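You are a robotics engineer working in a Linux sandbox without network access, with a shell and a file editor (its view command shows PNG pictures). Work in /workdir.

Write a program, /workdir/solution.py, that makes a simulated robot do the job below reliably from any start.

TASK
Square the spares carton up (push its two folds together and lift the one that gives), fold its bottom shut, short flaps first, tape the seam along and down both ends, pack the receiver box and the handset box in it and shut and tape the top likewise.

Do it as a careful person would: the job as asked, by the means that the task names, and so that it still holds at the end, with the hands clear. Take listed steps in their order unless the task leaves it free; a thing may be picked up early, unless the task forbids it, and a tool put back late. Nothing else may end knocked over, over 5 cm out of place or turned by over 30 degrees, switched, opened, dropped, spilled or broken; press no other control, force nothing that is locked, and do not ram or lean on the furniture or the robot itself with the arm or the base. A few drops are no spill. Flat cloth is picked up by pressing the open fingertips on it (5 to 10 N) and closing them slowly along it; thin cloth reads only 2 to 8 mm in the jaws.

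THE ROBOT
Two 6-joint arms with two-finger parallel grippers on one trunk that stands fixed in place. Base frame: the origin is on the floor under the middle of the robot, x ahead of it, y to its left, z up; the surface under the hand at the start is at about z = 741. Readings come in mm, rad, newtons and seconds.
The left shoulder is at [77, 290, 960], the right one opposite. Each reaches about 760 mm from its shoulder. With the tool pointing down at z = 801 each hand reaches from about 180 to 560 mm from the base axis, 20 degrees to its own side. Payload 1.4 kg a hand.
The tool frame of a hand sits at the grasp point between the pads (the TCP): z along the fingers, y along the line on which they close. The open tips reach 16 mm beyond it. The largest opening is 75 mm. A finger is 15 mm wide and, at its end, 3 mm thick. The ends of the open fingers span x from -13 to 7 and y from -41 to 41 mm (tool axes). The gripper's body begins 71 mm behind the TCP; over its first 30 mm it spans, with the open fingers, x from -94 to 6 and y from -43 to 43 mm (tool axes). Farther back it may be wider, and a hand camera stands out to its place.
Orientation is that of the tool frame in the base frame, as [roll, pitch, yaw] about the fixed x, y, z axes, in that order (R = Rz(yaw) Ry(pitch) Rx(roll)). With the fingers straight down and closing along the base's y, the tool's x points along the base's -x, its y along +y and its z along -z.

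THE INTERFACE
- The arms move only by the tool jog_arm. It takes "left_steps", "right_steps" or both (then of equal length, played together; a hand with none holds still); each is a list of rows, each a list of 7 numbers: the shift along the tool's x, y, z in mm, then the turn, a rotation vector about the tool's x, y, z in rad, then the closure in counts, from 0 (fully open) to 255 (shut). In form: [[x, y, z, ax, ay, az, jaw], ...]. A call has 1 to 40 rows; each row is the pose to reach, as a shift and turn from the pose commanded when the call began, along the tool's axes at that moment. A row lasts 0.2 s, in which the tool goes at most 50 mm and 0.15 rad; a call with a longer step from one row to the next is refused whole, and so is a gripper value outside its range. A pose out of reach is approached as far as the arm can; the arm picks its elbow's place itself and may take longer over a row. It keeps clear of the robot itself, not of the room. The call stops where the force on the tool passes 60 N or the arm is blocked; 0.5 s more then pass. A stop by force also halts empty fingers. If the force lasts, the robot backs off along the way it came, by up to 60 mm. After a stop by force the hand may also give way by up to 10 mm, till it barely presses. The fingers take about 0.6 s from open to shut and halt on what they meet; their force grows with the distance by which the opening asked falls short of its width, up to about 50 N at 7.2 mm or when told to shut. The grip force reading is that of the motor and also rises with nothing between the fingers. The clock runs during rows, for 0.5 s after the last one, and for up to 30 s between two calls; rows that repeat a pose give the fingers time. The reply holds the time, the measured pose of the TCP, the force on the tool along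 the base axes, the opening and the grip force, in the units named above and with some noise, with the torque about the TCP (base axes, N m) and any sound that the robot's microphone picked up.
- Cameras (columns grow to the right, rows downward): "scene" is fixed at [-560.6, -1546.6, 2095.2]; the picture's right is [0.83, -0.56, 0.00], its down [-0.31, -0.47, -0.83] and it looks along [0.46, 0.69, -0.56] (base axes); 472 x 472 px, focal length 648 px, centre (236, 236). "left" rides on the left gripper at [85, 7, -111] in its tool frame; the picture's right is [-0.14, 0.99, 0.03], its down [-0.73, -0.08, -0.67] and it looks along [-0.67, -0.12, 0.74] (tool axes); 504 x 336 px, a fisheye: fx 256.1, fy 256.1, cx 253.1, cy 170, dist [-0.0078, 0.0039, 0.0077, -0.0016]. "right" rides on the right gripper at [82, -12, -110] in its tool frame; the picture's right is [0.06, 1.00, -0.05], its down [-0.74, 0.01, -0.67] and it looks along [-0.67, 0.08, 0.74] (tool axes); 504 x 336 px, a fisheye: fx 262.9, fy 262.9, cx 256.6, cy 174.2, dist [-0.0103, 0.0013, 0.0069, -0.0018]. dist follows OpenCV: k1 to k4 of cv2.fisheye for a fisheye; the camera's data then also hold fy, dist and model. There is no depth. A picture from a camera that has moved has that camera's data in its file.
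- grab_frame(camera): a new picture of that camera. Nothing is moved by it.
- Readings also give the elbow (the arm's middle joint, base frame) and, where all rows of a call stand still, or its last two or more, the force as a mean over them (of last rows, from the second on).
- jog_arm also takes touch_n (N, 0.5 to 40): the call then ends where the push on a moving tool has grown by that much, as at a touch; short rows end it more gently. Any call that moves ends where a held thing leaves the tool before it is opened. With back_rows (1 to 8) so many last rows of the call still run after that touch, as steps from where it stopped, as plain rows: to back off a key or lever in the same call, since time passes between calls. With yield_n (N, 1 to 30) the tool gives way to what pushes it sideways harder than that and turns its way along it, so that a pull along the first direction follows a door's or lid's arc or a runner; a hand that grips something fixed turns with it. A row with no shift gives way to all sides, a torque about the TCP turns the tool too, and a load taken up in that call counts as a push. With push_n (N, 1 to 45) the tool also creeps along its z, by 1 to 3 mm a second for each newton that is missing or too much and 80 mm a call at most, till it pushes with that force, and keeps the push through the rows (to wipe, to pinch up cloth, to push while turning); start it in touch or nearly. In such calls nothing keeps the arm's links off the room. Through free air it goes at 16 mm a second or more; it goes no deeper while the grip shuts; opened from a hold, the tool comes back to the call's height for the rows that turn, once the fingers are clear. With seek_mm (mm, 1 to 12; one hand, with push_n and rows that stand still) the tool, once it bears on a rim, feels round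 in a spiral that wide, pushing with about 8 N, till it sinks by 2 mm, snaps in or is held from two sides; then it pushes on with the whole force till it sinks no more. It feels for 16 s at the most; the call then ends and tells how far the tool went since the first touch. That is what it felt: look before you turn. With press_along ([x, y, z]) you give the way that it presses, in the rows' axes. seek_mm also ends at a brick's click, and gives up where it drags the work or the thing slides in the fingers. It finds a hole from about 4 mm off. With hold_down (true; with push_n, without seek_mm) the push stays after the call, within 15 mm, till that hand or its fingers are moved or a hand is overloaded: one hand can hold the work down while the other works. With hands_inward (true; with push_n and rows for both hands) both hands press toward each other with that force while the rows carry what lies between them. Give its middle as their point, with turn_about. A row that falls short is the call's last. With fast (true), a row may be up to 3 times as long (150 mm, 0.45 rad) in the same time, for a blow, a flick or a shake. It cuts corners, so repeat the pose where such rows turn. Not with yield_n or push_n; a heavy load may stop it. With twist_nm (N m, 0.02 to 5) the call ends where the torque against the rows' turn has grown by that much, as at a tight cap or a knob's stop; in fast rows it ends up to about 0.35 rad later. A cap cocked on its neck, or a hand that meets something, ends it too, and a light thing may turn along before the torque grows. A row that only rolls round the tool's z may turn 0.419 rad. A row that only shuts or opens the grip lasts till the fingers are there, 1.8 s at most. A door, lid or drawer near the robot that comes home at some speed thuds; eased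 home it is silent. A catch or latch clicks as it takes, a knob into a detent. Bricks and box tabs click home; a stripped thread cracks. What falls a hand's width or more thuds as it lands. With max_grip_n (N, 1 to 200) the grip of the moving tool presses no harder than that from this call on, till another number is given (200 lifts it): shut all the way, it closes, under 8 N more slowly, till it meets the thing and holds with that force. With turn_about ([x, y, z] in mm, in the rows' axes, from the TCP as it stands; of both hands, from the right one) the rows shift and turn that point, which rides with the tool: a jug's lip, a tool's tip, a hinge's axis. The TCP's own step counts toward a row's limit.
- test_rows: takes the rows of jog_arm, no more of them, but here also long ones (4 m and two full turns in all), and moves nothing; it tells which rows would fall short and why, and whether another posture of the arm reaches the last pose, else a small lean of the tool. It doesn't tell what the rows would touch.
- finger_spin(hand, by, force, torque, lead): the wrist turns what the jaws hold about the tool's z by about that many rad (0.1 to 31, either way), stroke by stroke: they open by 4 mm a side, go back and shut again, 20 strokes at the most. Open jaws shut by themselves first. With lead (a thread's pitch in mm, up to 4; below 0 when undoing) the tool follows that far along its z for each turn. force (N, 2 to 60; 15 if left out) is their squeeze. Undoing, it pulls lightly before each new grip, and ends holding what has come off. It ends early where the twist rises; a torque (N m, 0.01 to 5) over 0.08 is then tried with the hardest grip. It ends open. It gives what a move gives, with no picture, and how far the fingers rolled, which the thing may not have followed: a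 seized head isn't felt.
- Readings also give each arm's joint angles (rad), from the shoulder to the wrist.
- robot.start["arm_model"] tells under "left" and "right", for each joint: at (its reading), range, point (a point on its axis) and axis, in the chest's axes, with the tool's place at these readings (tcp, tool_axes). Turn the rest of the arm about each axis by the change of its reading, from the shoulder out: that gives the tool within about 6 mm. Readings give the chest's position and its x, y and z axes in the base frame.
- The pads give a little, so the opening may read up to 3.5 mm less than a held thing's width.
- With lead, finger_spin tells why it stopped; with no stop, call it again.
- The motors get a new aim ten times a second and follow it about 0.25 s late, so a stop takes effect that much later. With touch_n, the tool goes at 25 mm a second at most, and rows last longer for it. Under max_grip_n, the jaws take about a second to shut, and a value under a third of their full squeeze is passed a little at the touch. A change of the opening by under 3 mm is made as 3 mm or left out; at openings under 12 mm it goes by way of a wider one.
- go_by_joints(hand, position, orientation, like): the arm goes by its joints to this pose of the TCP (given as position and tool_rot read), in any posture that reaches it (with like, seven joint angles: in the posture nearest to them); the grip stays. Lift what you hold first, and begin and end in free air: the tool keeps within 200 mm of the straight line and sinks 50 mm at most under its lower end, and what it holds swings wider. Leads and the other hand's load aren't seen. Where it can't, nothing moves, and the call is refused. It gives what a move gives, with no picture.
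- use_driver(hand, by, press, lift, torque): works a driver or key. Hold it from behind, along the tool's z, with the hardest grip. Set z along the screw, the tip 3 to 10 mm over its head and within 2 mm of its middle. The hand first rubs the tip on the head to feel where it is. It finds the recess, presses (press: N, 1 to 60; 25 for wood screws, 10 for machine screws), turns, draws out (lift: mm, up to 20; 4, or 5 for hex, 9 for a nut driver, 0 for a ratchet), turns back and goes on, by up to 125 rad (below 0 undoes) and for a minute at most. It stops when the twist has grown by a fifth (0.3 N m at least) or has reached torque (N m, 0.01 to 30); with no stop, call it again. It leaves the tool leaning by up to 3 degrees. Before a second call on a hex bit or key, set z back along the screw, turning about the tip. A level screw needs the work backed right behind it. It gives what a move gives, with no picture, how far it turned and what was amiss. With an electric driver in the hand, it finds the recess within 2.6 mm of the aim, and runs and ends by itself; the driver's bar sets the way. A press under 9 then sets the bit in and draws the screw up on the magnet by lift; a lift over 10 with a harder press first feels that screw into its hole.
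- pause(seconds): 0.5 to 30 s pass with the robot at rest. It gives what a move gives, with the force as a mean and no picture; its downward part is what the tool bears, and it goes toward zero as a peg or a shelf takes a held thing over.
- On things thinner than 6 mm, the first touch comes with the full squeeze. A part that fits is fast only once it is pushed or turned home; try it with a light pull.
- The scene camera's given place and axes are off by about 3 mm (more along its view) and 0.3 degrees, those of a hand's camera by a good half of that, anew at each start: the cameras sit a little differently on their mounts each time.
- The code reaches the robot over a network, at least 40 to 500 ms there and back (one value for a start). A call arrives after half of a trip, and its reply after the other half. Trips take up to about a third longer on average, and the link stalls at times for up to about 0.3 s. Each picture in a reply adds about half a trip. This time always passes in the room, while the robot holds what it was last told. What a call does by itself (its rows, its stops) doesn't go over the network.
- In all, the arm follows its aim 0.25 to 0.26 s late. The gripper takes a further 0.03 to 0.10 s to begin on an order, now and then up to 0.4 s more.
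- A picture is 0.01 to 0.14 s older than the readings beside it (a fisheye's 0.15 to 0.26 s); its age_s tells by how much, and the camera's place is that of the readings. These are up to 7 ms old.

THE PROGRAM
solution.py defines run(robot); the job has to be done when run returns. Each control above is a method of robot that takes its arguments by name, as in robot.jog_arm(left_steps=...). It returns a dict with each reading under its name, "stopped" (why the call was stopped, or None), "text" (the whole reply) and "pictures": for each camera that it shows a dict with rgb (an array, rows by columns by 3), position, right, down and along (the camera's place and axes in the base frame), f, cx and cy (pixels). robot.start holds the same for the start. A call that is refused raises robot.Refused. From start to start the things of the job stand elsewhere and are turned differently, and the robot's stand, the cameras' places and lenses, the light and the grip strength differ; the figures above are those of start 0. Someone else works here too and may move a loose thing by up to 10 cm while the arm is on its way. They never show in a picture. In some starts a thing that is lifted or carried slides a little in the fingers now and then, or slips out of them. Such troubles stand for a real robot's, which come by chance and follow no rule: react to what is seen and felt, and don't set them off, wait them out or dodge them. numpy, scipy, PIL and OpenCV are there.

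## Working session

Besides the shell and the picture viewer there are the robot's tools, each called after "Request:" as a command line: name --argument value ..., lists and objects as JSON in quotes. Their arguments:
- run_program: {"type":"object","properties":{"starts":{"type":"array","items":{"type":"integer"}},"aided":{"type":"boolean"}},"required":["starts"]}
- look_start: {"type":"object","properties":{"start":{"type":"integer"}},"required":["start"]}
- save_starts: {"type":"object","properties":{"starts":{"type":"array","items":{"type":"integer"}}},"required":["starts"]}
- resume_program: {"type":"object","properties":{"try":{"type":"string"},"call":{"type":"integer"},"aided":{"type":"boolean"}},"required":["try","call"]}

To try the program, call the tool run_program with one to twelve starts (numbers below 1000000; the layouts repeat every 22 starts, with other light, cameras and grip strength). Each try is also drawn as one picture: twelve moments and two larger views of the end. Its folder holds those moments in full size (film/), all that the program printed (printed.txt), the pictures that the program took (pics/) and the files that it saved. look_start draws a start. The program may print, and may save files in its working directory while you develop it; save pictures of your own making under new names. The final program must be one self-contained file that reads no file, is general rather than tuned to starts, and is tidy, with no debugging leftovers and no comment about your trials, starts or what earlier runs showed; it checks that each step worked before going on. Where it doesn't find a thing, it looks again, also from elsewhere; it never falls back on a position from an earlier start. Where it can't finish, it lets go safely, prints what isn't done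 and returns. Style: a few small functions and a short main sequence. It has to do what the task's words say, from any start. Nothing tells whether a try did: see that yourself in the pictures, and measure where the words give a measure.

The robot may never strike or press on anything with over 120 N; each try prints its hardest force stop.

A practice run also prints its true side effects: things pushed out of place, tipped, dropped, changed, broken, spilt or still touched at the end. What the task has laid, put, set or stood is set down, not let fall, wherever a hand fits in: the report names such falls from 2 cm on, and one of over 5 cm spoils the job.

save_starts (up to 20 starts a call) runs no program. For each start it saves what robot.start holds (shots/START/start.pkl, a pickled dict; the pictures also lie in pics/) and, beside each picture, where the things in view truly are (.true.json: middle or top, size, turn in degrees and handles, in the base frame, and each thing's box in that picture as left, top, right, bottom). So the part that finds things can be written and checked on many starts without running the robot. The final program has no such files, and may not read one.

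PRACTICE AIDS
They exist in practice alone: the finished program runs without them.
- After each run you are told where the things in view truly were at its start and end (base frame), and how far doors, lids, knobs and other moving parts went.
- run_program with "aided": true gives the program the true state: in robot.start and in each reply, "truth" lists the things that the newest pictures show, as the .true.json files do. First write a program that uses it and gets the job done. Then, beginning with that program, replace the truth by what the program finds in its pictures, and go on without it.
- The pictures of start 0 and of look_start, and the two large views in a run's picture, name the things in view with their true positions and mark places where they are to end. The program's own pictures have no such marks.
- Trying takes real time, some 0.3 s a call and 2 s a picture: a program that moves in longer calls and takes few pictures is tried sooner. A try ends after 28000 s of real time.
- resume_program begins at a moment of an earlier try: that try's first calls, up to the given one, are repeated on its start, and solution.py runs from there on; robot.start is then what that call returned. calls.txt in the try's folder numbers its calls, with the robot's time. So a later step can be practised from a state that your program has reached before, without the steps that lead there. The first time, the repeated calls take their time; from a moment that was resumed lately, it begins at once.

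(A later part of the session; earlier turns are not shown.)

```bash
cd /workdir; head -c 29000 dev/job.py
```

```text
WATCH = (10, 10, -35, 75, -55, -95), (25, 0, -30, 75, -65, -80)
FLAT_SPOT, WORK_SPOT, FOLDING_SPOT, TAPING_SPOT = (445, -50, -90), (460, -10, -90), (510, -150, -45), (480, -30, -32)
GUN_SPOT, HAND_ON_GUN = (490, -550, 56), pointing(180, -12)
BOTTOM_UP, UPRIGHT = 173, 104


def in_turn(steps):
    """The hands' paths through these steps, each of which gives an aim for each hand."""
    steps = list(steps)
    return {hand: [step[hand] for step in steps] for hand in steps[0]}


def tube(angle):
    """The carton lying on a long wall, with its end walls raised to this angle."""
    lean = 140 * np.array([np.cos(np.radians(angle)), 0, np.sin(np.radians(angle))])
    return [np.vstack([cuboid(206, 241, 6)[0] + share * lean - lean * X / 2 for share in (0, 1)])]


def on_flap(hinge, inward, angle, radius, gap):
    """A point over the outer face of a flap that is folded in by `angle`, and that face's normal."""
    M = turn(np.cross(Z, inward), angle)
    return hinge + M @ (radius * Z - (4 + gap) * inward), -M @ inward


def standing(top, short, near, far):
    """The carton on end, with walls up to `top` and the short and the two long flaps folded in by these angles."""
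    plates = cuboid(200, 140, 6) if top == UPRIGHT else []
    for inward, angle in ((X, short), (-X, short), (Y, near), (-Y, far)):
        hinge, across = (top - 5) * Z - inward * [99, 70, 0], np.cross(Z, inward) * [102, 71, 0]
        wall = [hinge - 4 * inward, hinge * (X + Y) - 4 * inward]
        for ends in (wall, [on_flap(hinge, inward, angle, radius, 0)[0] for radius in (0, 70)]):
            plates.append(np.vstack([ends + across, ends - across]))
    return plates


def see_carton(rig, *shape):
    """Locate the carton from above. Gives the sizes of `shape`."""
    for joints in WATCH:
        sizes = rig.carton.locate(look(rig, [joints]), (130, 130, 50), *shape)
        if sizes is not None:
            return sizes
    raise Trouble("the carton does not look as it should")


def see_flaps(rig, top, long=28):
    return see_carton(rig, lambda *angles: standing(top, *angles), (25, long, long), (65, 32, 32))


def astride_corner(hand, corner, poses):
    """Aims that keep this corner between the open fingers as the carton goes through these poses, if within reach."""
    flat = corner[2] < 60
    for pitch, roll in itertools.product(sorted(range(-30, 31, 10), key=abs), (0, 180)) if flat else [(55, 0)]:
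        way = []
        for x, y, yaw in poses:
            inward = heading(yaw + bearing(-np.sign(corner)))
            point = [x, y, hand.rig.table + (1 if flat else 95)] + turn(Z, yaw) @ corner * (X + Y)
            way.append(tip_at(point + 32 * inward, pointing(bearing(inward), pitch, roll), 75, 1.5 * inward))
        if min(map(hand.room, way)) > 6:
            before, after = (aim.shifted(-20 * unit(aim.push), push=0 * Z) for aim in (way[0], way[-1]))
            return [before.shifted((60 if flat else 110) * Z), before, *way, after, after.shifted(110 * Z)]


def shove(rig, spot):
    """Slide the carton toward the spot by two opposite corners, or else by the one that a hand reaches."""
    carton = rig.carton
    start, size = np.r_[carton.p[:2], carton.yaw], np.vstack(carton.solids).max(0)
    by = np.r_[spot[:2] - start[:2], wrap(spot[2] - start[2])]
    behind = rig.right if by[1] > 0 else rig.left
    plans = [(rig.hands, by * (1, 1, share)) for share in (1, 0.5)]
    plans += [([behind], by * (X + Y) * 0.5), (rig.hands, by * (1, 1, 0.25))]
    for (hands, step), side in itertools.product(plans, (1, -1)):
        poses, corner = np.linspace(start, start + step, 6), size * (1, side, 1)
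        leftward = np.array([heading(yaw + bearing(corner))[1] for yaw in poses[:, 2]])
        ways = {hand: astride_corner(hand, corner * [*[hand.sign * np.sign(leftward[0])] * 2, 1], poses) for hand in hands}
        if all(ways.values()) and abs(leftward).min() > 0.5:
            rig.swing({hand: ways[hand][0] for hand in hands})
            rig.move(ways, 70)
            return carton.put_at(poses[-1])
    raise Trouble("the carton is out of reach")


def slide(rig, spot):
    for _ in range(8):
        see_carton(rig)
        if rig.carton.is_at(spot):
            return
        shove(rig, spot)
    raise Trouble("the carton does not slide")


def push_folds(rig, start):
    """Push the folds together, lift the one that gives, and work the creases past square so that they stay."""
    left, right, carton = rig.left, rig.right, rig.carton
    u, origin = heading(carton.yaw), carton.at(-70 * heading(start)[0])

    def stop(along, push=0 * Z, up=0):
        return tip_at(origin + (along - 15) * u + up * Z, pointing(carton.yaw, 50, -90), 0, push)

    def fold(angle, out, up, push=0 * Z, finger=1):
        """The right hand astride the second fold: one finger behind it, the other (-1) over the top."""
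        corner = origin + 87 * u + turn(np.cross(u, Z), angle) @ (140 * u)
        return tip_at(corner + out * u + up * Z, pointing(carton.yaw + 180, 22, 90), 70, push, (0, -35 * finger, 16))

    def squeeze(angle, up, force):
        return {left: stop(-102, 0.9 * force * u - (2 + 0.7 * force) * Z), right: fold(angle, -3, up, -force * u)}

    def gives(height):
        up = height
        for out in (30, 15, -8):
            rig.move({right: fold(start, out, up)}, 40)
            up += 0.7 * (fold(start, out, height).tip - right.now().tip)[2]
        way = [squeeze(*step) for step in ((start, up, 0), (start, up, 7), (8, 4, 18), (16, 0, 18), (30, -6, 12),
                                           (50, -10, 7)) if step[0] >= start]
        for done, step in enumerate(way):
            rig.move(step, 40)
            if right.off() > 25:
                rig.move({right: [step[right].but(push=0 * Z) for step in way[done::-1]]}, 60)
                rig.move({**way[0], right: fold(start, 40, up + 6)})
                return False
        return True

    rig.swing({left: stop(-102, up=60), right: fold(start, 50, 60)})
    rig.move({left: stop(-102, -2 * Z), right: fold(start, 50, -2, -2 * Z)})
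    if not start:
        origin[2] = right.now().tip[2]
    check(start > 50 or any(map(gives, [-4] if start else [7, 5, 9])), "the fold does not give")
    rig.move(in_turn(squeeze(max(angle, start), -10, 3.5) for angle in (70, 90, 108)), 40)
    rig.move({right: fold(108, -65, 4, -2 * u - 10 * Z, -1)}, 40)
    rig.move({left: stop(-210, up=15), right: fold(125, -65, 4, -8 * Z, -1)}, 60)
    rig.move({right: fold(136, -65, 4, -8 * Z, -1)}, 40, rest=10)
    rig.move({right: [fold(angle, -65, 4, finger=-1) for angle in (120, 105, 90)]}, 50)
    rig.move({left: stop(-220, up=150), right: right.aim.shifted(40 * u + 60 * Z)})


def square_up(rig):
    def angle():
        seen, = see_carton(rig, tube, [55], [53])
        return seen * (seen > 5)

    if angle() < 25:
        slide(rig, FLAT_SPOT)
    push_folds(rig, angle())
    check(abs(angle() - 90) < 12, "the carton is not square")


def roll_over(rig, depth, height, pivot):
    """Pinch the end walls at `pivot` (ahead of the middle, above the table) and roll the carton over its far edge."""
    carton = rig.carton
    start, yaw = carton.at(0, pivot[0]), carton.yaw
    carton.put_at(WORK_SPOT)
    end = carton.at(0, pivot[1] - height / 2)

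    def tips(share, force=0, gap=0, up=0):
        rise = heading(90 * share) @ [pivot[1], depth / 2 - pivot[0], 0]
        middle, way = start + share * (end - start) + (rise + up) * Z, yaw + share * wrap(carton.yaw - yaw)
        return {hand: tip_at(middle - (104 + gap) * hand.sign * heading(way),
                             pointing(way + 90 - 80 * hand.sign, 78, -hand.sign * (55 + 90 * share)),
                             0, force * hand.sign * heading(way)) for hand in rig.hands}

    rig.swing(tips(0, gap=80, up=130))
    rig.move(tips(0, gap=30))
    rig.move(tips(0), 50)
    rig.move(in_turn(tips(share, 6, up=3 * (0 < share < 1)) for share in np.linspace(0, 1, 10)), 60)
    rig.move(in_turn([tips(1), tips(1, gap=30)]), 50)
    rig.move(tips(1, gap=80, up=80))


def tumble(rig, depth, height, pivot):
    """Give the carton, which is so deep and so high, a quarter turn away from the robot."""
    def turned():
        return see_carton(rig, lambda share: cuboid(206, depth + share * (height - depth),
                                                    height + share * (depth - height)), [0.5], [0.5])[0] > 0.5

    if not turned():
        roll_over(rig, depth, height, pivot)
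        check(turned(), "the carton has not rolled over")


def fold_short_flaps(rig, top):
    """Fold both short flaps in, then work each one well past level, so that it stays down."""
    carton = rig.carton

    def press(hand, angle, pitch, force=0, radius=50, gap=0):
        inward = hand.sign * heading(carton.yaw)
        point, normal = on_flap(carton.at(z=top - 6) - 100 * inward, inward, angle, radius, gap)
        return tip_at(point, pointing(bearing(inward), pitch), 56, -force * normal)

    def both(*args, **kwargs):
        return {hand: press(hand, *args, **kwargs) for hand in rig.hands}

    rig.swing(both(0, 74, radius=130, gap=65))
    rig.move(both(0, 74, radius=44, gap=55))
    rig.move(in_turn(both(angle, pitch, force, 54) for angle, pitch, force in (
        (-25, 74, 0), (0, 74, 0), (8, 74, 3), (15, 74, 5), (30, 63, 7), (65, 38, 6), (90, 38, 5))), 50)
    for hand, other in itertools.permutations(rig.hands):
        rig.move({other: press(other, 100, 60, 5, 38)}, 60)
        rig.move({hand: [press(hand, 90, 10, 4), press(hand, 115, 0, 4), press(hand, 140, 0, 4)]}, 60, rest=50)
        rig.move({hand: [press(hand, 115, 0), press(hand, 95, 10), press(hand, 90, 38)]}, 60)
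        rig.move({other: press(other, 90, 60, 0, 38)}, 60)
    rig.move({hand: hand.aim.shifted(40 * Z) for hand in rig.hands})
    rig.move(both(0, 60, radius=130, gap=20))


def fold_long_flap(rig, top, side, start):
    """Pinch the near (0) or far (1) flap at its left end and roll it in. Leaves the carton at the taping spot."""
    left, carton = rig.left, rig.carton

    def pinch(angle, width=0, back=0, force=0):
        inward = heading(carton.yaw + 90 - 180 * side)
        M = turn(np.cross(Z, inward), angle)
        return Aim(carton.at(-91 - back, z=top - 4) - 72 * inward + M @ (54 * Z), M @ pointing(carton.yaw, 70),
                   width, -force * Z, 0 * Z)

    rig.swing({left: pinch(start, 36, 70).shifted(60 * Z)})
    rig.move({left: [pinch(start, 36, 55), pinch(start, 36)]})
    grasp(rig, left, 200)
    check(1.5 < left.width() < 7, "the long flap is not in the fingers")
    carton.put_at(FOLDING_SPOT)
    rig.move({left: pinch(start)})
    for angle in np.linspace(start, 78, 4):
        rig.move({left: pinch(angle, force=10)}, 80)
        check(left.off() < 18, "the long flap does not fold")
    rig.move({left: left.aim}, rest=39)
    rig.move({left: pinch(45)})
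    carton.put_at(TAPING_SPOT)
    rig.move({left: [pinch(45), pinch(45, 24)]}, rest=2)
    rig.move({left: [pinch(45, 24, 55), pinch(45, 24, 55).shifted(90 * Z)]})


def fold_shut(rig, top):
    short, *long = see_flaps(rig, top)
    if short < 20 or max(long) < 25:
        fold_short_flaps(rig, top)
        short, *long = see_flaps(rig, top)
        check(short > 20, "the short flaps do not stay down")
    for side in (0, 1):
        if long[side] < 25:
            fold_long_flap(rig, top, side, 0)
            short, *long = see_flaps(rig, top)
    check(min(long) > 25, "the long flaps do not stay folded")


def lay_tape(rig, top):
    """Hold the long flaps down and roll one strip up the right end, along the seam and down the left end."""
    left, right, carton = rig.left, rig.right, rig.carton
    u = heading(carton.yaw)

    def roller(along, up, lean, push=0 * Z):
        """The gun with its roller here and its nose down, leaning back by `lean` against the way it goes."""
        R = turn(Z, carton.yaw) @ turn(Y, 90 + lean) @ turn(X, 90) @ HAND_ON_GUN
        return tip_at(carton.at(along, z=top + up), R, 0, push, (ROLLER - GUN_GRIP) @ HAND_ON_GUN)

    def astride(up, width, push=0 * Z):
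        return tip_at(carton.at(-60, z=top + up), pointing(carton.yaw, 30), width, push)

    def beside(up, push=0 * Z):
        return tip_at(carton.at(-10, 50, top + up), turn(u, -28) @ pointing(carton.yaw, 25), 0, push)

    def stroke(sound, *aims):
        rig.move({right: aims}, 45); tr(rig)
        check(sound in rig.heard and right.off() < 22, "the tape does not run as it should")
        rig.heard = ""

    rig.heard = ""
    rig.swing({left: astride(85, 72), right: roller(150, 40, 8)})
    rig.move({left: [astride(36, 66), astride(20, 44, -10 * Z), astride(0, 36, -18 * Z)]}, 40)
    check(left.off() < 10, "the long flaps do not shut")
    rig.move({right: [roller(135, -38, 8), roller(115, -38, 8)]}, 60)
    rig.move({left: astride(0, 36, 4 * u - 18 * Z), right: roller(115, -38, 8, -5 * u)}, 40)
    stroke("rip", roller(115, -6, 8, -5 * u))
    rig.move({left: astride(0, 36, -18 * Z), right: roller(120, -6, 8)}, 40)
    rig.move({right: [roller(120, 28, 8), roller(88, 28, 8), roller(88, 12, 8), roller(88, 12, 8, -6 * Z)]}, 40); tr(rig)
    stroke("rip", roller(20, 12, 8, -6 * Z))
    rig.move({left: [astride(0, 36), astride(20, 36), beside(20), beside(0), beside(0, -20 * Z)]}, 60)
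    stroke("rip", roller(-40, 12, -25, -6 * Z), roller(-92, 12, -55, -5 * Z))
    rig.move({right: [roller(-92, 18, -55), roller(-130, 18, -55), roller(-130, -10, -55), roller(-115, -10, -55)]}, 40)
    rig.move({left: beside(0, -4 * u - 20 * Z), right: roller(-115, -10, -55, 5 * u)}, 40)
    stroke("rip", roller(-115, -42, -55, 5 * u))
    stroke("snap", roller(-115, -42, -35, 5 * u))
    rig.move({left: beside(0, -20 * Z), right: roller(-120, -42, -35)}, 40)
    rig.move({left: [beside(0), beside(80)], right: [roller(-145, -42, -35)] * 2}, 60)
    rig.swing({left: posture(left, WATCH[0])})
    rig.move({right: [roller(-145, 60, -35), roller(150, 60, 8)]})


def tape(rig, top):
    gun, right = rig.gun, rig.right
    long = see_flaps(rig, top, 60)[1:]
    if min(long) > 70:
        slide(rig, TAPING_SPOT)
    elif not rig.carton.is_at(TAPING_SPOT):
        fold_long_flap(rig, top, np.argmin(long), min(long))
    if not gun.is_at(GUN_SPOT, 40, 15):
        carry(rig, right, gun, GUN_SPOT)
    take(rig, right, gun, lambda: Aim(gun.at(*GUN_GRIP), turn(Z, gun.yaw) @ HAND_ON_GUN, 75, at=0 * Z))
    rig.move({right: right.aim.shifted([-60, 60, 120])})
    see_carton(rig)
    lay_tape(rig, top)
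    put(rig, right, right.taken_at)
    check(min(see_flaps(rig, top, 60)[1:]) > 70, "the tape does not hold")


def spread_short_flaps(rig):
    """Bend the short flaps outward, so that a hand fits into the carton."""
    carton = rig.carton

    def tips(along, up, force=0):
        return {hand: tip_at(carton.at(-along * hand.sign, 0, UPRIGHT + up), pointing(carton.yaw + 90 - 90 * hand.sign, 40),
                             50, -force * (Z + hand.sign * heading(carton.yaw))) for hand in rig.hands}

    see_flaps(rig, UPRIGHT)
    rig.swing(tips(70, 110))
    rig.move(in_turn([tips(70, 45), tips(110, 38, 2), tips(140, 15, 3)]), 60, rest=5)
    rig.move(in_turn([tips(110, 50), tips(110, 110)]))
    check(see_flaps(rig, UPRIGHT)[0] < -15, "the short flaps do not stay spread")


def pack(rig, box, side):
    """Lay the box along the near (-1) or the far (1) wall, with the hand leaning away from that wall."""
    left, carton = rig.left, rig.carton
    take(rig, left, box, lambda: grips(left, box, WORK_SPOT)[0])
    rig.move({left: left.aim.shifted(140 * Z)})
    see_carton(rig)
    level = grips(left, box, (*carton.at(2, 29 * side)[:2], carton.yaw))[1].but(width=0)
    inside = level.shifted(8 * Z, R=turn(heading(carton.yaw), 15 * side) @ level.R)
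    way = [level.but(p=carton.at(z=240)), level.but(p=carton.at(z=150)), inside.shifted(inside.R @ (-45 * Z)), inside]
    rig.swing({left: way[0]})
    rig.move({left: way[1:]}, 60)
    check(left.off() < 14, f"the {box.name} does not go in")
    left.weight, width = 0, left.width() + 9
    rig.things.remove(box)
    rig.move({left: inside.but(width=width)}, rest=3)
    rig.move({left: [aim.but(width=width) for aim in way[::-1]]}, 60)


def attempt(rig, step, *details):
    """Do a step. After trouble, let go, look round and try it again."""
    for _ in range(3):
        try:
            return step(rig, *details)
        except Trouble as trouble:
            print(f"Trying again: {trouble}.")
            let_go(rig)
            look_round(rig)
    step(rig, *details)


def make_room(rig):
    attempt(rig, find_things)
    for box in sorted(rig.boxes, key=lambda box: -box.p[1]):
        attempt(rig, park, box)
    attempt(rig, slide, FLAT_SPOT)
    attempt(rig, carry, rig.right, rig.gun, GUN_SPOT)


def erect(rig):
    attempt(rig, square_up)
    attempt(rig, tumble, 241, 146, (-44, 80))


def seal(rig, top):
    attempt(rig, fold_shut, top)
    attempt(rig, tape, top)


def fill(rig):
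    attempt(rig, slide, WORK_SPOT)
    attempt(rig, tumble, 146, 174, (-52, 140))
    attempt(rig, tumble, 174, 146, (-8, 88))
    attempt(rig, spread_short_flaps)
    for box, side in zip(rig.boxes, (-1, 1)):
        attempt(rig, pack, box, side)


def tidy_up(rig):
    attempt(rig, carry, rig.right, rig.gun, rig.gun.home)


JOB = {"making room": make_room,
       "squaring the carton up": erect,
       "shutting and taping the bottom": lambda rig: seal(rig, BOTTOM_UP),
       "packing the boxes": fill,
       "shutting and taping the top": lambda rig: seal(rig, UPRIGHT),
       "putting the tape gun back": tidy_up}


def run(robot):
    rig, to_do = Rig(robot), list(JOB)
    try:
        while to_do:
            JOB[to_do[0]](rig)
            to_do.pop(0)
        print("The carton is packed and taped.")
    except (Trouble, robot.Refused) as trouble:
        print(f"Giving up: {trouble}. Not done: {', '.join(to_do)}.")
        with contextlib.suppress(Trouble, robot.Refused):
            let_go(rig)
```

```bash
cd /workdir; cat dev/see.py dev/find.py
```

```text
class View:
    """A picture of a hand's camera, and where it was taken from."""

    def __init__(self, hand):
        picture = hand.rig.robot.grab_frame(camera=hand.side)["pictures"][hand.side]
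        p, R = hand.reading()
        self.side, self.joints, self.rgb = hand.side, hand.joints_now() - hand.zero, picture["rgb"]
        self.place = R.T @ (picture["position"] - p)
        self.axes = R.T @ np.c_[picture["right"], picture["down"], picture["along"]]
        self.focal, self.centre = np.array([picture["f"], picture["fy"]]), np.array([picture["cx"], picture["cy"]]) - 0.5
        self.lens = np.r_[picture["dist"][::-1], 1]
        self.correct(hand)

    def correct(self, hand):
        p, R = forward(hand.shoulder, self.joints + hand.zero)
        self.p, self.R = p + R @ (self.place + hand.mount[:3]), R @ spin(np.radians(hand.mount[3:])) @ self.axes

    def pixels(self, points):
        d = (points - self.p) @ self.R
        across = np.linalg.norm(d[..., :2], axis=-1, keepdims=True) + 1e-9
        angle = np.arctan2(across, d[..., 2:])
        return self.centre + self.focal * d[..., :2] / across * angle * np.polyval(self.lens, np.minimum(angle, 1.4) ** 2)

    def rays(self, pixels):
        """Directions of these pixels in the camera's axes."""
        d = (pixels - self.centre) / self.focal
        angle = radius = np.linalg.norm(d, axis=-1, keepdims=True) + 1e-9
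        for _ in range(4):
            angle = radius / np.polyval(self.lens, angle ** 2)
        return np.concatenate([d / radius * np.sin(angle), np.cos(angle)], -1)

    def sample(self, image, points):
        """The values of an image of this view at a grid of points; 0 outside of it."""
        return cv2.remap(image.astype(np.float32), self.pixels(points).astype(np.float32), None, cv2.INTER_LINEAR)

    def on_fingers(self, pixels):
        """Which of these pixels show the camera's own shut hand."""
        rays = self.rays(pixels) @ self.axes.T
        _, y, z = np.moveaxis(self.place + rays * (15 - self.place[0]) / np.minimum(rays[..., :1], -1e-3), -1, 0)
        return (z < 10) & (abs(y) < np.where(z < -58, 54, 10 - 0.35 * z))


def refine(misfit, start, spread, scales):
    """Robust least squares: small values, of about `spread`, that make the misfits small on ever finer scales."""
    x, firmness = np.array(start, float), np.asarray(spread, float) ** -2
    for scale in scales:
        r = misfit(x)
        J = np.transpose([(misfit(x + 1e-3 * e) - r) / 1e-3 for e in np.eye(len(x))])
        w = (scale + r * r / scale) ** -2
        x = x - np.linalg.solve(J.T * w @ J + np.diag(firmness), J.T @ (w * r) + firmness * x)
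    return x


def features(view):
    grey = cv2.createCLAHE(2, (4, 4)).apply(cv2.cvtColor(view.rgb, cv2.COLOR_RGB2GRAY))
    points, looks = cv2.SIFT_create(1500, contrastThreshold=0.02).detectAndCompute(grey, None)
    if not points:
        return np.zeros((0, 3)), np.zeros((0, 128))
    pixels = np.array([point.pt for point in points]) - 0.25
    free = ~view.on_fingers(pixels)
    return view.rays(pixels)[free], np.sqrt(looks / looks.sum(1, keepdims=True))[free]


def shared_features(views):
    """All features (view number and ray), and the pairs of them that look alike."""
    rays, looks = zip(*map(features, views))
    first, pairs = np.cumsum([0, *map(len, rays)]), []
    for i, j in itertools.combinations(range(len(views)), 2):
        if min(len(rays[i]), len(rays[j])) > 2:
            unlike = 1 - looks[i] @ looks[j].T
            best, two = unlike.argmin(1), np.partition(unlike, 1, axis=1)
            clear = (two[:, 0] < 0.64 * two[:, 1]) & (unlike.argmin(0)[best] == np.arange(len(best)))
            pairs.append([first[i] + np.flatnonzero(clear), first[j] + best[clear]])
    return np.repeat(np.arange(len(views)), np.diff(first)), np.vstack(rays), np.hstack(pairs)


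def crossings(starts, rays, spot):
    """For each ray, the point where all rays to its spot meet best."""
    across = np.eye(3) - rays[:, :, None] * rays[:, None]
    A, b = np.zeros((spot.max() + 1, 3, 3)) + 1e-9 * np.eye(3), np.zeros((spot.max() + 1, 3, 1))
    np.add.at(A, spot, across)
    np.add.at(b, spot, across @ starts[..., None])
    return np.linalg.solve(A, b)[spot, :, 0]


def calibrate(rig, views):
    """Find the joints' zeros and the seats of shoulders and cameras with which the rays to shared spots meet."""
    seen_in, rays, pairs = shared_features(views)
    focal, spread = views[0].focal[0], np.repeat([3, 3, 2, 0.2, 3, 3, 2, 0.2, 3, 0.3], 3)[:-1]

    def cameras(x, which, shift=0):
        for hand, (zero, mount) in zip(rig.hands, x[:24].reshape(2, 2, 6)):
            hand.zero, hand.mount = zero, mount
            hand.shoulder = SHOULDER[hand.side][0] + hand.sign * x[24:27] + shift, turn([*x[27:], 0], hand.sign)
        for view in views:
            view.correct(getattr(rig, view.side))
        return np.array([view.p for view in views])[seen_in[which]], np.array([view.R for view in views])[seen_in[which]]

    def pair_misfit(x):
        (p, q), R = cameras(x, pairs)
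        a, b = np.einsum("knab,knb->kna", R, rays[pairs])
        a_side, b_side = np.cross(q - p, a), np.cross(q - p, b)
        return focal * (a_side * b).sum(1) / np.sqrt((a_side ** 2 + b_side ** 2).sum(1))

    def spot_misfit(x):
        p, R = cameras(x, used)
        to_spot = unit(crossings(p, np.einsum("nab,nb->na", R, rays[used]), spot[used]) - p)
        return focal * (np.einsum("nab,na->nb", R, to_spot) - rays[used]).ravel()

    x = refine(pair_misfit, 0 * spread, np.r_[spread[:24], spread[24:] / 100], np.repeat([20, 8, 3, 1.5], 3))
    pairs = pairs[:, abs(pair_misfit(x)) < 1.5]
    spot = connected_components(coo_matrix((pairs[0] >= 0, tuple(pairs)), (len(rays),) * 2), directed=False)[1]
    used = np.bincount(spot)[spot] > 2
    check(used.sum() > 200, "the hands' pictures do not agree")
    x = refine(spot_misfit, x, spread / 3, [3, 2, 1, 1, 0.5, 0.5, 0.5])
    cameras(x, used)
    # A shift of both arms alike does not show in the pictures: choose it so that readings hold near the work.
    work = [(hand, np.array([430, 100 * hand.sign, 780])) for hand in rig.hands]
    cameras(x, used, np.mean([p - forward(hand.shoulder, hand.true_joints(p, pointing(0)))[0] for hand, p in work], 0))


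SURVEY = [(15, 0, 10, 75, 0, 0), (-15, 30, -50, 75, -35, 10), (-5, 30, -30, 75, -60, -75), (-40, -35, 25, 45, 10, -50),
          (-50, -15, 25, 75, 50, 35), (-50, -30, 15, 75, 30, 100), (-25, 15, -40, 75, -10, 100),
          (-20, 40, -50, 75, 15, 60), (40, -35, 15, 45, -40, 100), (35, -30, 60, 0, -70, 75), (35, 15, 55, -60, -45, 80),
          (-5, 22, 45, -57, -70, -90), (35, -15, 40, 65, -65, 5), (50, 0, 10, 75, 0, 0), (20, 15, -10, 75, 0, 0),
          (-25, 15, -10, 75, 0, 0)]


def posture(hand, joints):
    """The aim that these joint angles give the left hand, or its mirror image for the right."""
    return Aim(*forward(hand.shoulder, np.multiply(joints, [hand.sign, 1, 1, 1, hand.sign, hand.sign])), 0)


def look(rig, postures):
    """The pictures that the empty hands take in these postures."""
    hands, views = [hand for hand in rig.hands if not hand.weight], []
    for joints in postures:
        rig.swing({hand: posture(hand, joints) for hand in hands}, rest=2)
        views += [View(hand) for hand in hands]
    return views


def survey(rig):
    """Look at the bench from many sides with both hands, and calibrate the arms by these pictures."""
    for hand in rig.hands:
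        hand.anchor()
    views = look(rig, SURVEY)
    calibrate(rig, views)
    for hand in rig.hands:
        hand.aim = hand.now()
    return views


CELL = 5
BENCH = np.dstack(np.meshgrid(np.arange(150.0, 900, CELL), np.arange(-950.0, 700, CELL), [0.0], indexing="ij"))


def tints(view):
    """How red, how blue and how bright each pixel is, on a log scale."""
    red, green, blue = np.log(cv2.GaussianBlur(view.rgb.astype(np.float32), (0, 0), 0.7) + 4).transpose(2, 0, 1)
    return np.dstack([red - green, blue - green, np.maximum(green, np.maximum(red, blue))])


def mosaic(views, image, points):
    """For each of a grid of points, the median of what the views' images show there."""
    shown = []
    for view in views:
        free = ~view.on_fingers(np.dstack(np.indices(view.rgb.shape[:2])[::-1]))
        hidden = (view.sample(free, points) < 0.99) | (unit(points - view.p)[..., 2] > -0.4)
        values = np.atleast_3d(view.sample(image(view), points))
        shown.append(np.ma.array(values, mask=np.broadcast_to(hidden[..., None], values.shape)))
    return np.ma.median(np.ma.stack(shown), axis=0).filled(np.nan).squeeze()


class Colours:
    """Tells things by their tint against the table's. Each test gives an image from -1 (no) to 1 (yes)."""

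    def __init__(self, views, height):
        self.table, self.warmth = {}, {}
        for side in ("left", "right"):
            cells = mosaic([view for view in views if view.side == side], tints, BENCH + height * Z)
            cells = cells[(abs(BENCH[..., 0] - 500) < 140) & (abs(BENCH[..., 1] + 150) < 480) & np.isfinite(cells[..., 0])]
            warmth = cells[:, 0] - cells[:, 1]
            low = np.percentile(warmth, 30)
            self.table[side] = np.median(cells[warmth < low + 0.15], 0)
            self.warmth[side] = np.median(warmth[warmth > low + 0.3]) - self.table[side] @ [1, -1, 0]

    def of(self, view):
        """Red and blue against the table's, warmth against the card's, and whether it is not the dark robot."""
        red, blue, bright = (tints(view) - self.table[view.side]).transpose(2, 0, 1)
        warm = (red - blue) / self.warmth[view.side]
        return red, blue, warm, (bright > -0.6) | (red < 0.05) | (warm > 0.7) | (warm < -0.4)

    def card(self, view):
        _, _, warm, lit = self.of(view)
        return lit * np.clip(4 * (warm - 0.5), -1, 1)

    def blue(self, view):
        red, blue, _, lit = self.of(view)
        return lit * np.clip(8 * (np.minimum(blue, blue - red) - 0.22), -1, 1)

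    def box(self, view):
        red, blue, warm, lit = self.of(view)
        return lit * np.clip(np.minimum(20 * (np.maximum(red, blue) - 0.1), 4 * (0.6 - warm)), -1, 1)

    def bare(self, view):
        red, blue, _, lit = self.of(view)
        return lit * np.clip(20 * (0.12 - np.maximum(abs(red), abs(blue))), -1, 1)


def block(xs, ys, zs):
    return np.array(list(itertools.product(xs, ys, zs)), float)


def disc(x, y, radius, zs):
    return np.array([[x, y, z] + radius * heading(a) for a in range(0, 360, 20) for z in zs])


def placed(solids, x, y, z, yaw):
    return [solid @ turn(Z, -yaw) + [x, y, z] for solid in solids]


def fit(views, colour, shape, guess, spread):
    """The values, within `spread` of `guess`, for which the convex solids of `shape` best cover this colour.

    Also gives how clearly (up to 1) the colour ends at their outline.
    """
    middle, half = np.vstack(shape(*guess)).mean(0), 320
    views = [view for view in views if (abs(view.pixels(middle) - view.centre) < 1.2 * view.centre).all()]
    views = sorted(views, key=lambda view: np.linalg.norm(middle - view.p))[:10]
    grid = np.dstack([*np.indices((2 * half, 2 * half))[::-1] - half, np.full((2 * half, 2 * half), half)])
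    axes = [tool_axes(middle - view.p, view.R[:, 1]) for view in views]
    images = [view.sample(colour(view), view.p + grid @ R.T) for view, R in zip(views, axes)]

    def covers(x):
        solids = shape(*x)
        for view, R, image in zip(views, axes, images):
            ahead = [(solid - view.p) @ R for solid in solids]
            corners = [np.int32(16 * half * (1 + d[:, :2] / np.maximum(d[:, 2:], 20))) for d in ahead]
            left, top, wide, high = np.array(cv2.boundingRect(np.vstack(corners))) // 16
            left, top = np.clip([left - 5, top - 5], 0, 2 * half - 1)
            part = image[top:top + high + 12, left:left + wide + 12]
            mask = np.zeros(part.shape, np.uint8)
            for points in corners:
                cv2.fillConvexPoly(mask, cv2.convexHull(points - np.int32([16 * left, 16 * top])), 1, shift=4)
            yield part, mask

    best = differential_evolution(lambda x: -sum((part * mask).sum() for part, mask in covers(x)),
                                  np.c_[np.subtract(guess, spread), np.add(guess, spread)], x0=guess,
                                  popsize=10, maxiter=80, tol=0, atol=2, polish=False, seed=0).x
    inside, outside = [], []
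    for part, mask in covers(best):
        inside += list(part[mask > cv2.erode(mask, np.ones((9, 9)))])
        outside += list(part[mask < cv2.dilate(mask, np.ones((9, 9)))])
    return best, (np.sum(inside) - np.sum(outside)) / (np.abs(inside + outside).sum() + 200)


def footprint(solids, yaw, margin=0):
    """The cells round their origin that lie within this margin of the solids."""
    beside = np.ones((121, 121), np.uint8)
    for solid in placed(solids, 0, 0, 0, yaw):
        cv2.fillConvexPoly(beside, cv2.convexHull(np.int32(solid[:, 1::-1] / CELL + 60.5)), 0)
    return np.float32(cv2.distanceTransform(beside, cv2.DIST_L2, 3) * CELL <= margin)


def cuboid(length, width, height):
    return [block((-length / 2, length / 2), (-width / 2, width / 2), (0, height))]


class Thing:
    """Something on the table: convex solids of a named colour, the rest of it, and their origin and heading.

    What can be carried has a point to grip it by, the force (N) for that grip and a weight (N).
    """

    def __init__(self, rig, name, colour, solids, rest=(), grip=(0, 0, 30), force=12, weight=2.5):
        self.rig, self.name, self.colour, self.solids, self.rest = rig, name, colour, solids, list(rest)
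        self.p, self.yaw, self.grip, self.force, self.weight = 0 * Z, 0, grip, force, weight

    def is_at(self, spot, mm=30, deg=10):
        return np.linalg.norm(self.p[:2] - spot[:2]) < mm and abs(wrap(self.yaw - spot[2])) < deg

    def at(self, x=0, y=0, z=0):
        return self.p + turn(Z, self.yaw) @ [x, y, z]

    def put_at(self, spot):
        self.p, self.yaw = np.array([*spot[:2], self.rig.table]), spot[2]

    def covers(self, margin):
        """The cells of the bench within this margin of the thing."""
        origin = np.float32(abs(BENCH - self.p + 1e-6)[..., :2].max(-1) < CELL / 2)
        return cv2.filter2D(origin, -1, footprint(self.solids + self.rest, self.yaw + 180, margin), borderType=0) > 0.5

    def shows(self, view):
        """The test of its colour, undecided where the other things are."""
        image = np.float32(getattr(self.rig.colours, self.colour)(view))
        for other in set(self.rig.things) - {self}:
            for solid in placed(other.solids + other.rest, *other.p, other.yaw) * (other is not self.rig.carton):
                if (unit(solid - view.p) @ view.R[:, 2] > 0.2).all():
                    cv2.fillConvexPoly(image, cv2.convexHull(np.int32(view.pixels(solid))), 0)
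        return image

    def search(self, views):
        """Put it roughly where its colour has its outline, away from the other things."""
        points = BENCH + (self.rig.table + 0.7 * np.vstack(self.solids)[:, 2].max()) * Z
        cells = np.nan_to_num(mosaic(views, getattr(self.rig.colours, self.colour), points)).clip(0)
        for other in set(self.rig.things) - {self}:
            cells[other.covers(15)] = 0
        rings = [[footprint(self.solids, yaw, margin) for margin in (0, 25, 45)] for yaw in range(0, 360, 5)]
        scores = [cv2.filter2D(cells, -1, inner + near - far) for inner, near, far in rings]
        step, row, column = np.unravel_index(np.argmax(scores), np.shape(scores))
        self.p, self.yaw = BENCH[row, column] + self.rig.table * Z, wrap(5 * step)

    def locate(self, views, within=(30, 30, 15), shape=None, sizes=(), spread=()):
        """Fit its place and heading, and the sizes of `shape`, to the views. Gives the sizes, or None if unclear."""
        shape = shape or (lambda: self.solids)
        (x, y, yaw, *sizes), self.clarity = fit(
            views, self.shows, lambda x, y, yaw, *sizes: placed(shape(*sizes), x, y, self.rig.table, yaw),
            [*self.p[:2], self.yaw, *sizes], [*within, *spread])
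        if self.clarity < 0.5 or (abs(self.p[:2] - [x, y]) > 0.93 * within[0]).any():
            return None
        self.p, self.yaw, self.solids = np.array([x, y, self.rig.table]), yaw, shape(*sizes)
        return sizes


BOX = 126, 52, 34
HANDLE_AND_HUB = [block((-153, -28), (-28, -6), (12, 46)), disc(36, 8.5, 33, (52, 55))]
ROLL_AND_NOSE = [disc(36, 8.5, 54, (0, 58)), block((20, 153), (-62, -20), (0, 58))]
ROLLER, GUN_GRIP = np.array([142, -51, 29]), (-50, -17, 26)


def find_things(rig):
    """Find the table, the carton, the tape gun and the boxes."""
    views, rig.table = survey(rig), 741
    rig.colours = Colours(views, rig.table)
    rig.things = carton, rig.gun, *rig.boxes = [
        Thing(rig, "carton", "card", cuboid(340, 241, 9)),
        Thing(rig, "tape gun", "blue", HANDLE_AND_HUB, ROLL_AND_NOSE, GUN_GRIP, 200, 4),
        Thing(rig, "box", "box", cuboid(*BOX)), Thing(rig, "box", "box", cuboid(*BOX))]
    rig.carton = carton
    carton.search(views)
    rig.table = fit(views, rig.colours.card, lambda *x: placed(carton.solids, *x), [*carton.p, carton.yaw], [20, 20, 20, 8])[0][2]
    rig.top = mosaic(views, rig.colours.bare, BENCH + rig.table * Z) > 0
    for thing in rig.things:
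        thing.search(views)
    for thing in rig.things + rig.boxes:
        size = (cuboid, BOX, (28, 12, 9)) if thing in rig.boxes else ()
        check(thing.locate(views, (30, 30, 15), *size) is not None, f"the {thing.name} is not to be seen")
        thing.home = (*thing.p[:2], thing.yaw)
        rig.top |= thing.covers(30)
    # The slits between the upper flaps lie nearer to the fold that stays down.
    across = np.r_[-115:-55:3, 55:115:3]
    points = np.array([[carton.at(along, y, 9) for y in across] for along in np.r_[-40:-20, 20:40]])
    near, far = np.nanmean(mosaic(views, tints, points)[..., 2], axis=1).reshape(2, -1).min(1)
    carton.yaw = wrap(carton.yaw + 180 * (far < near))
    rig.boxes.sort(key=lambda box: np.nanmean(mosaic(views, tints, BENCH[box.covers(0)][None] + box.at(z=30) * Z) @ [0, -2, 1]))
    rig.boxes[0].name, rig.boxes[1].name = "receiver box", "handset box"
```

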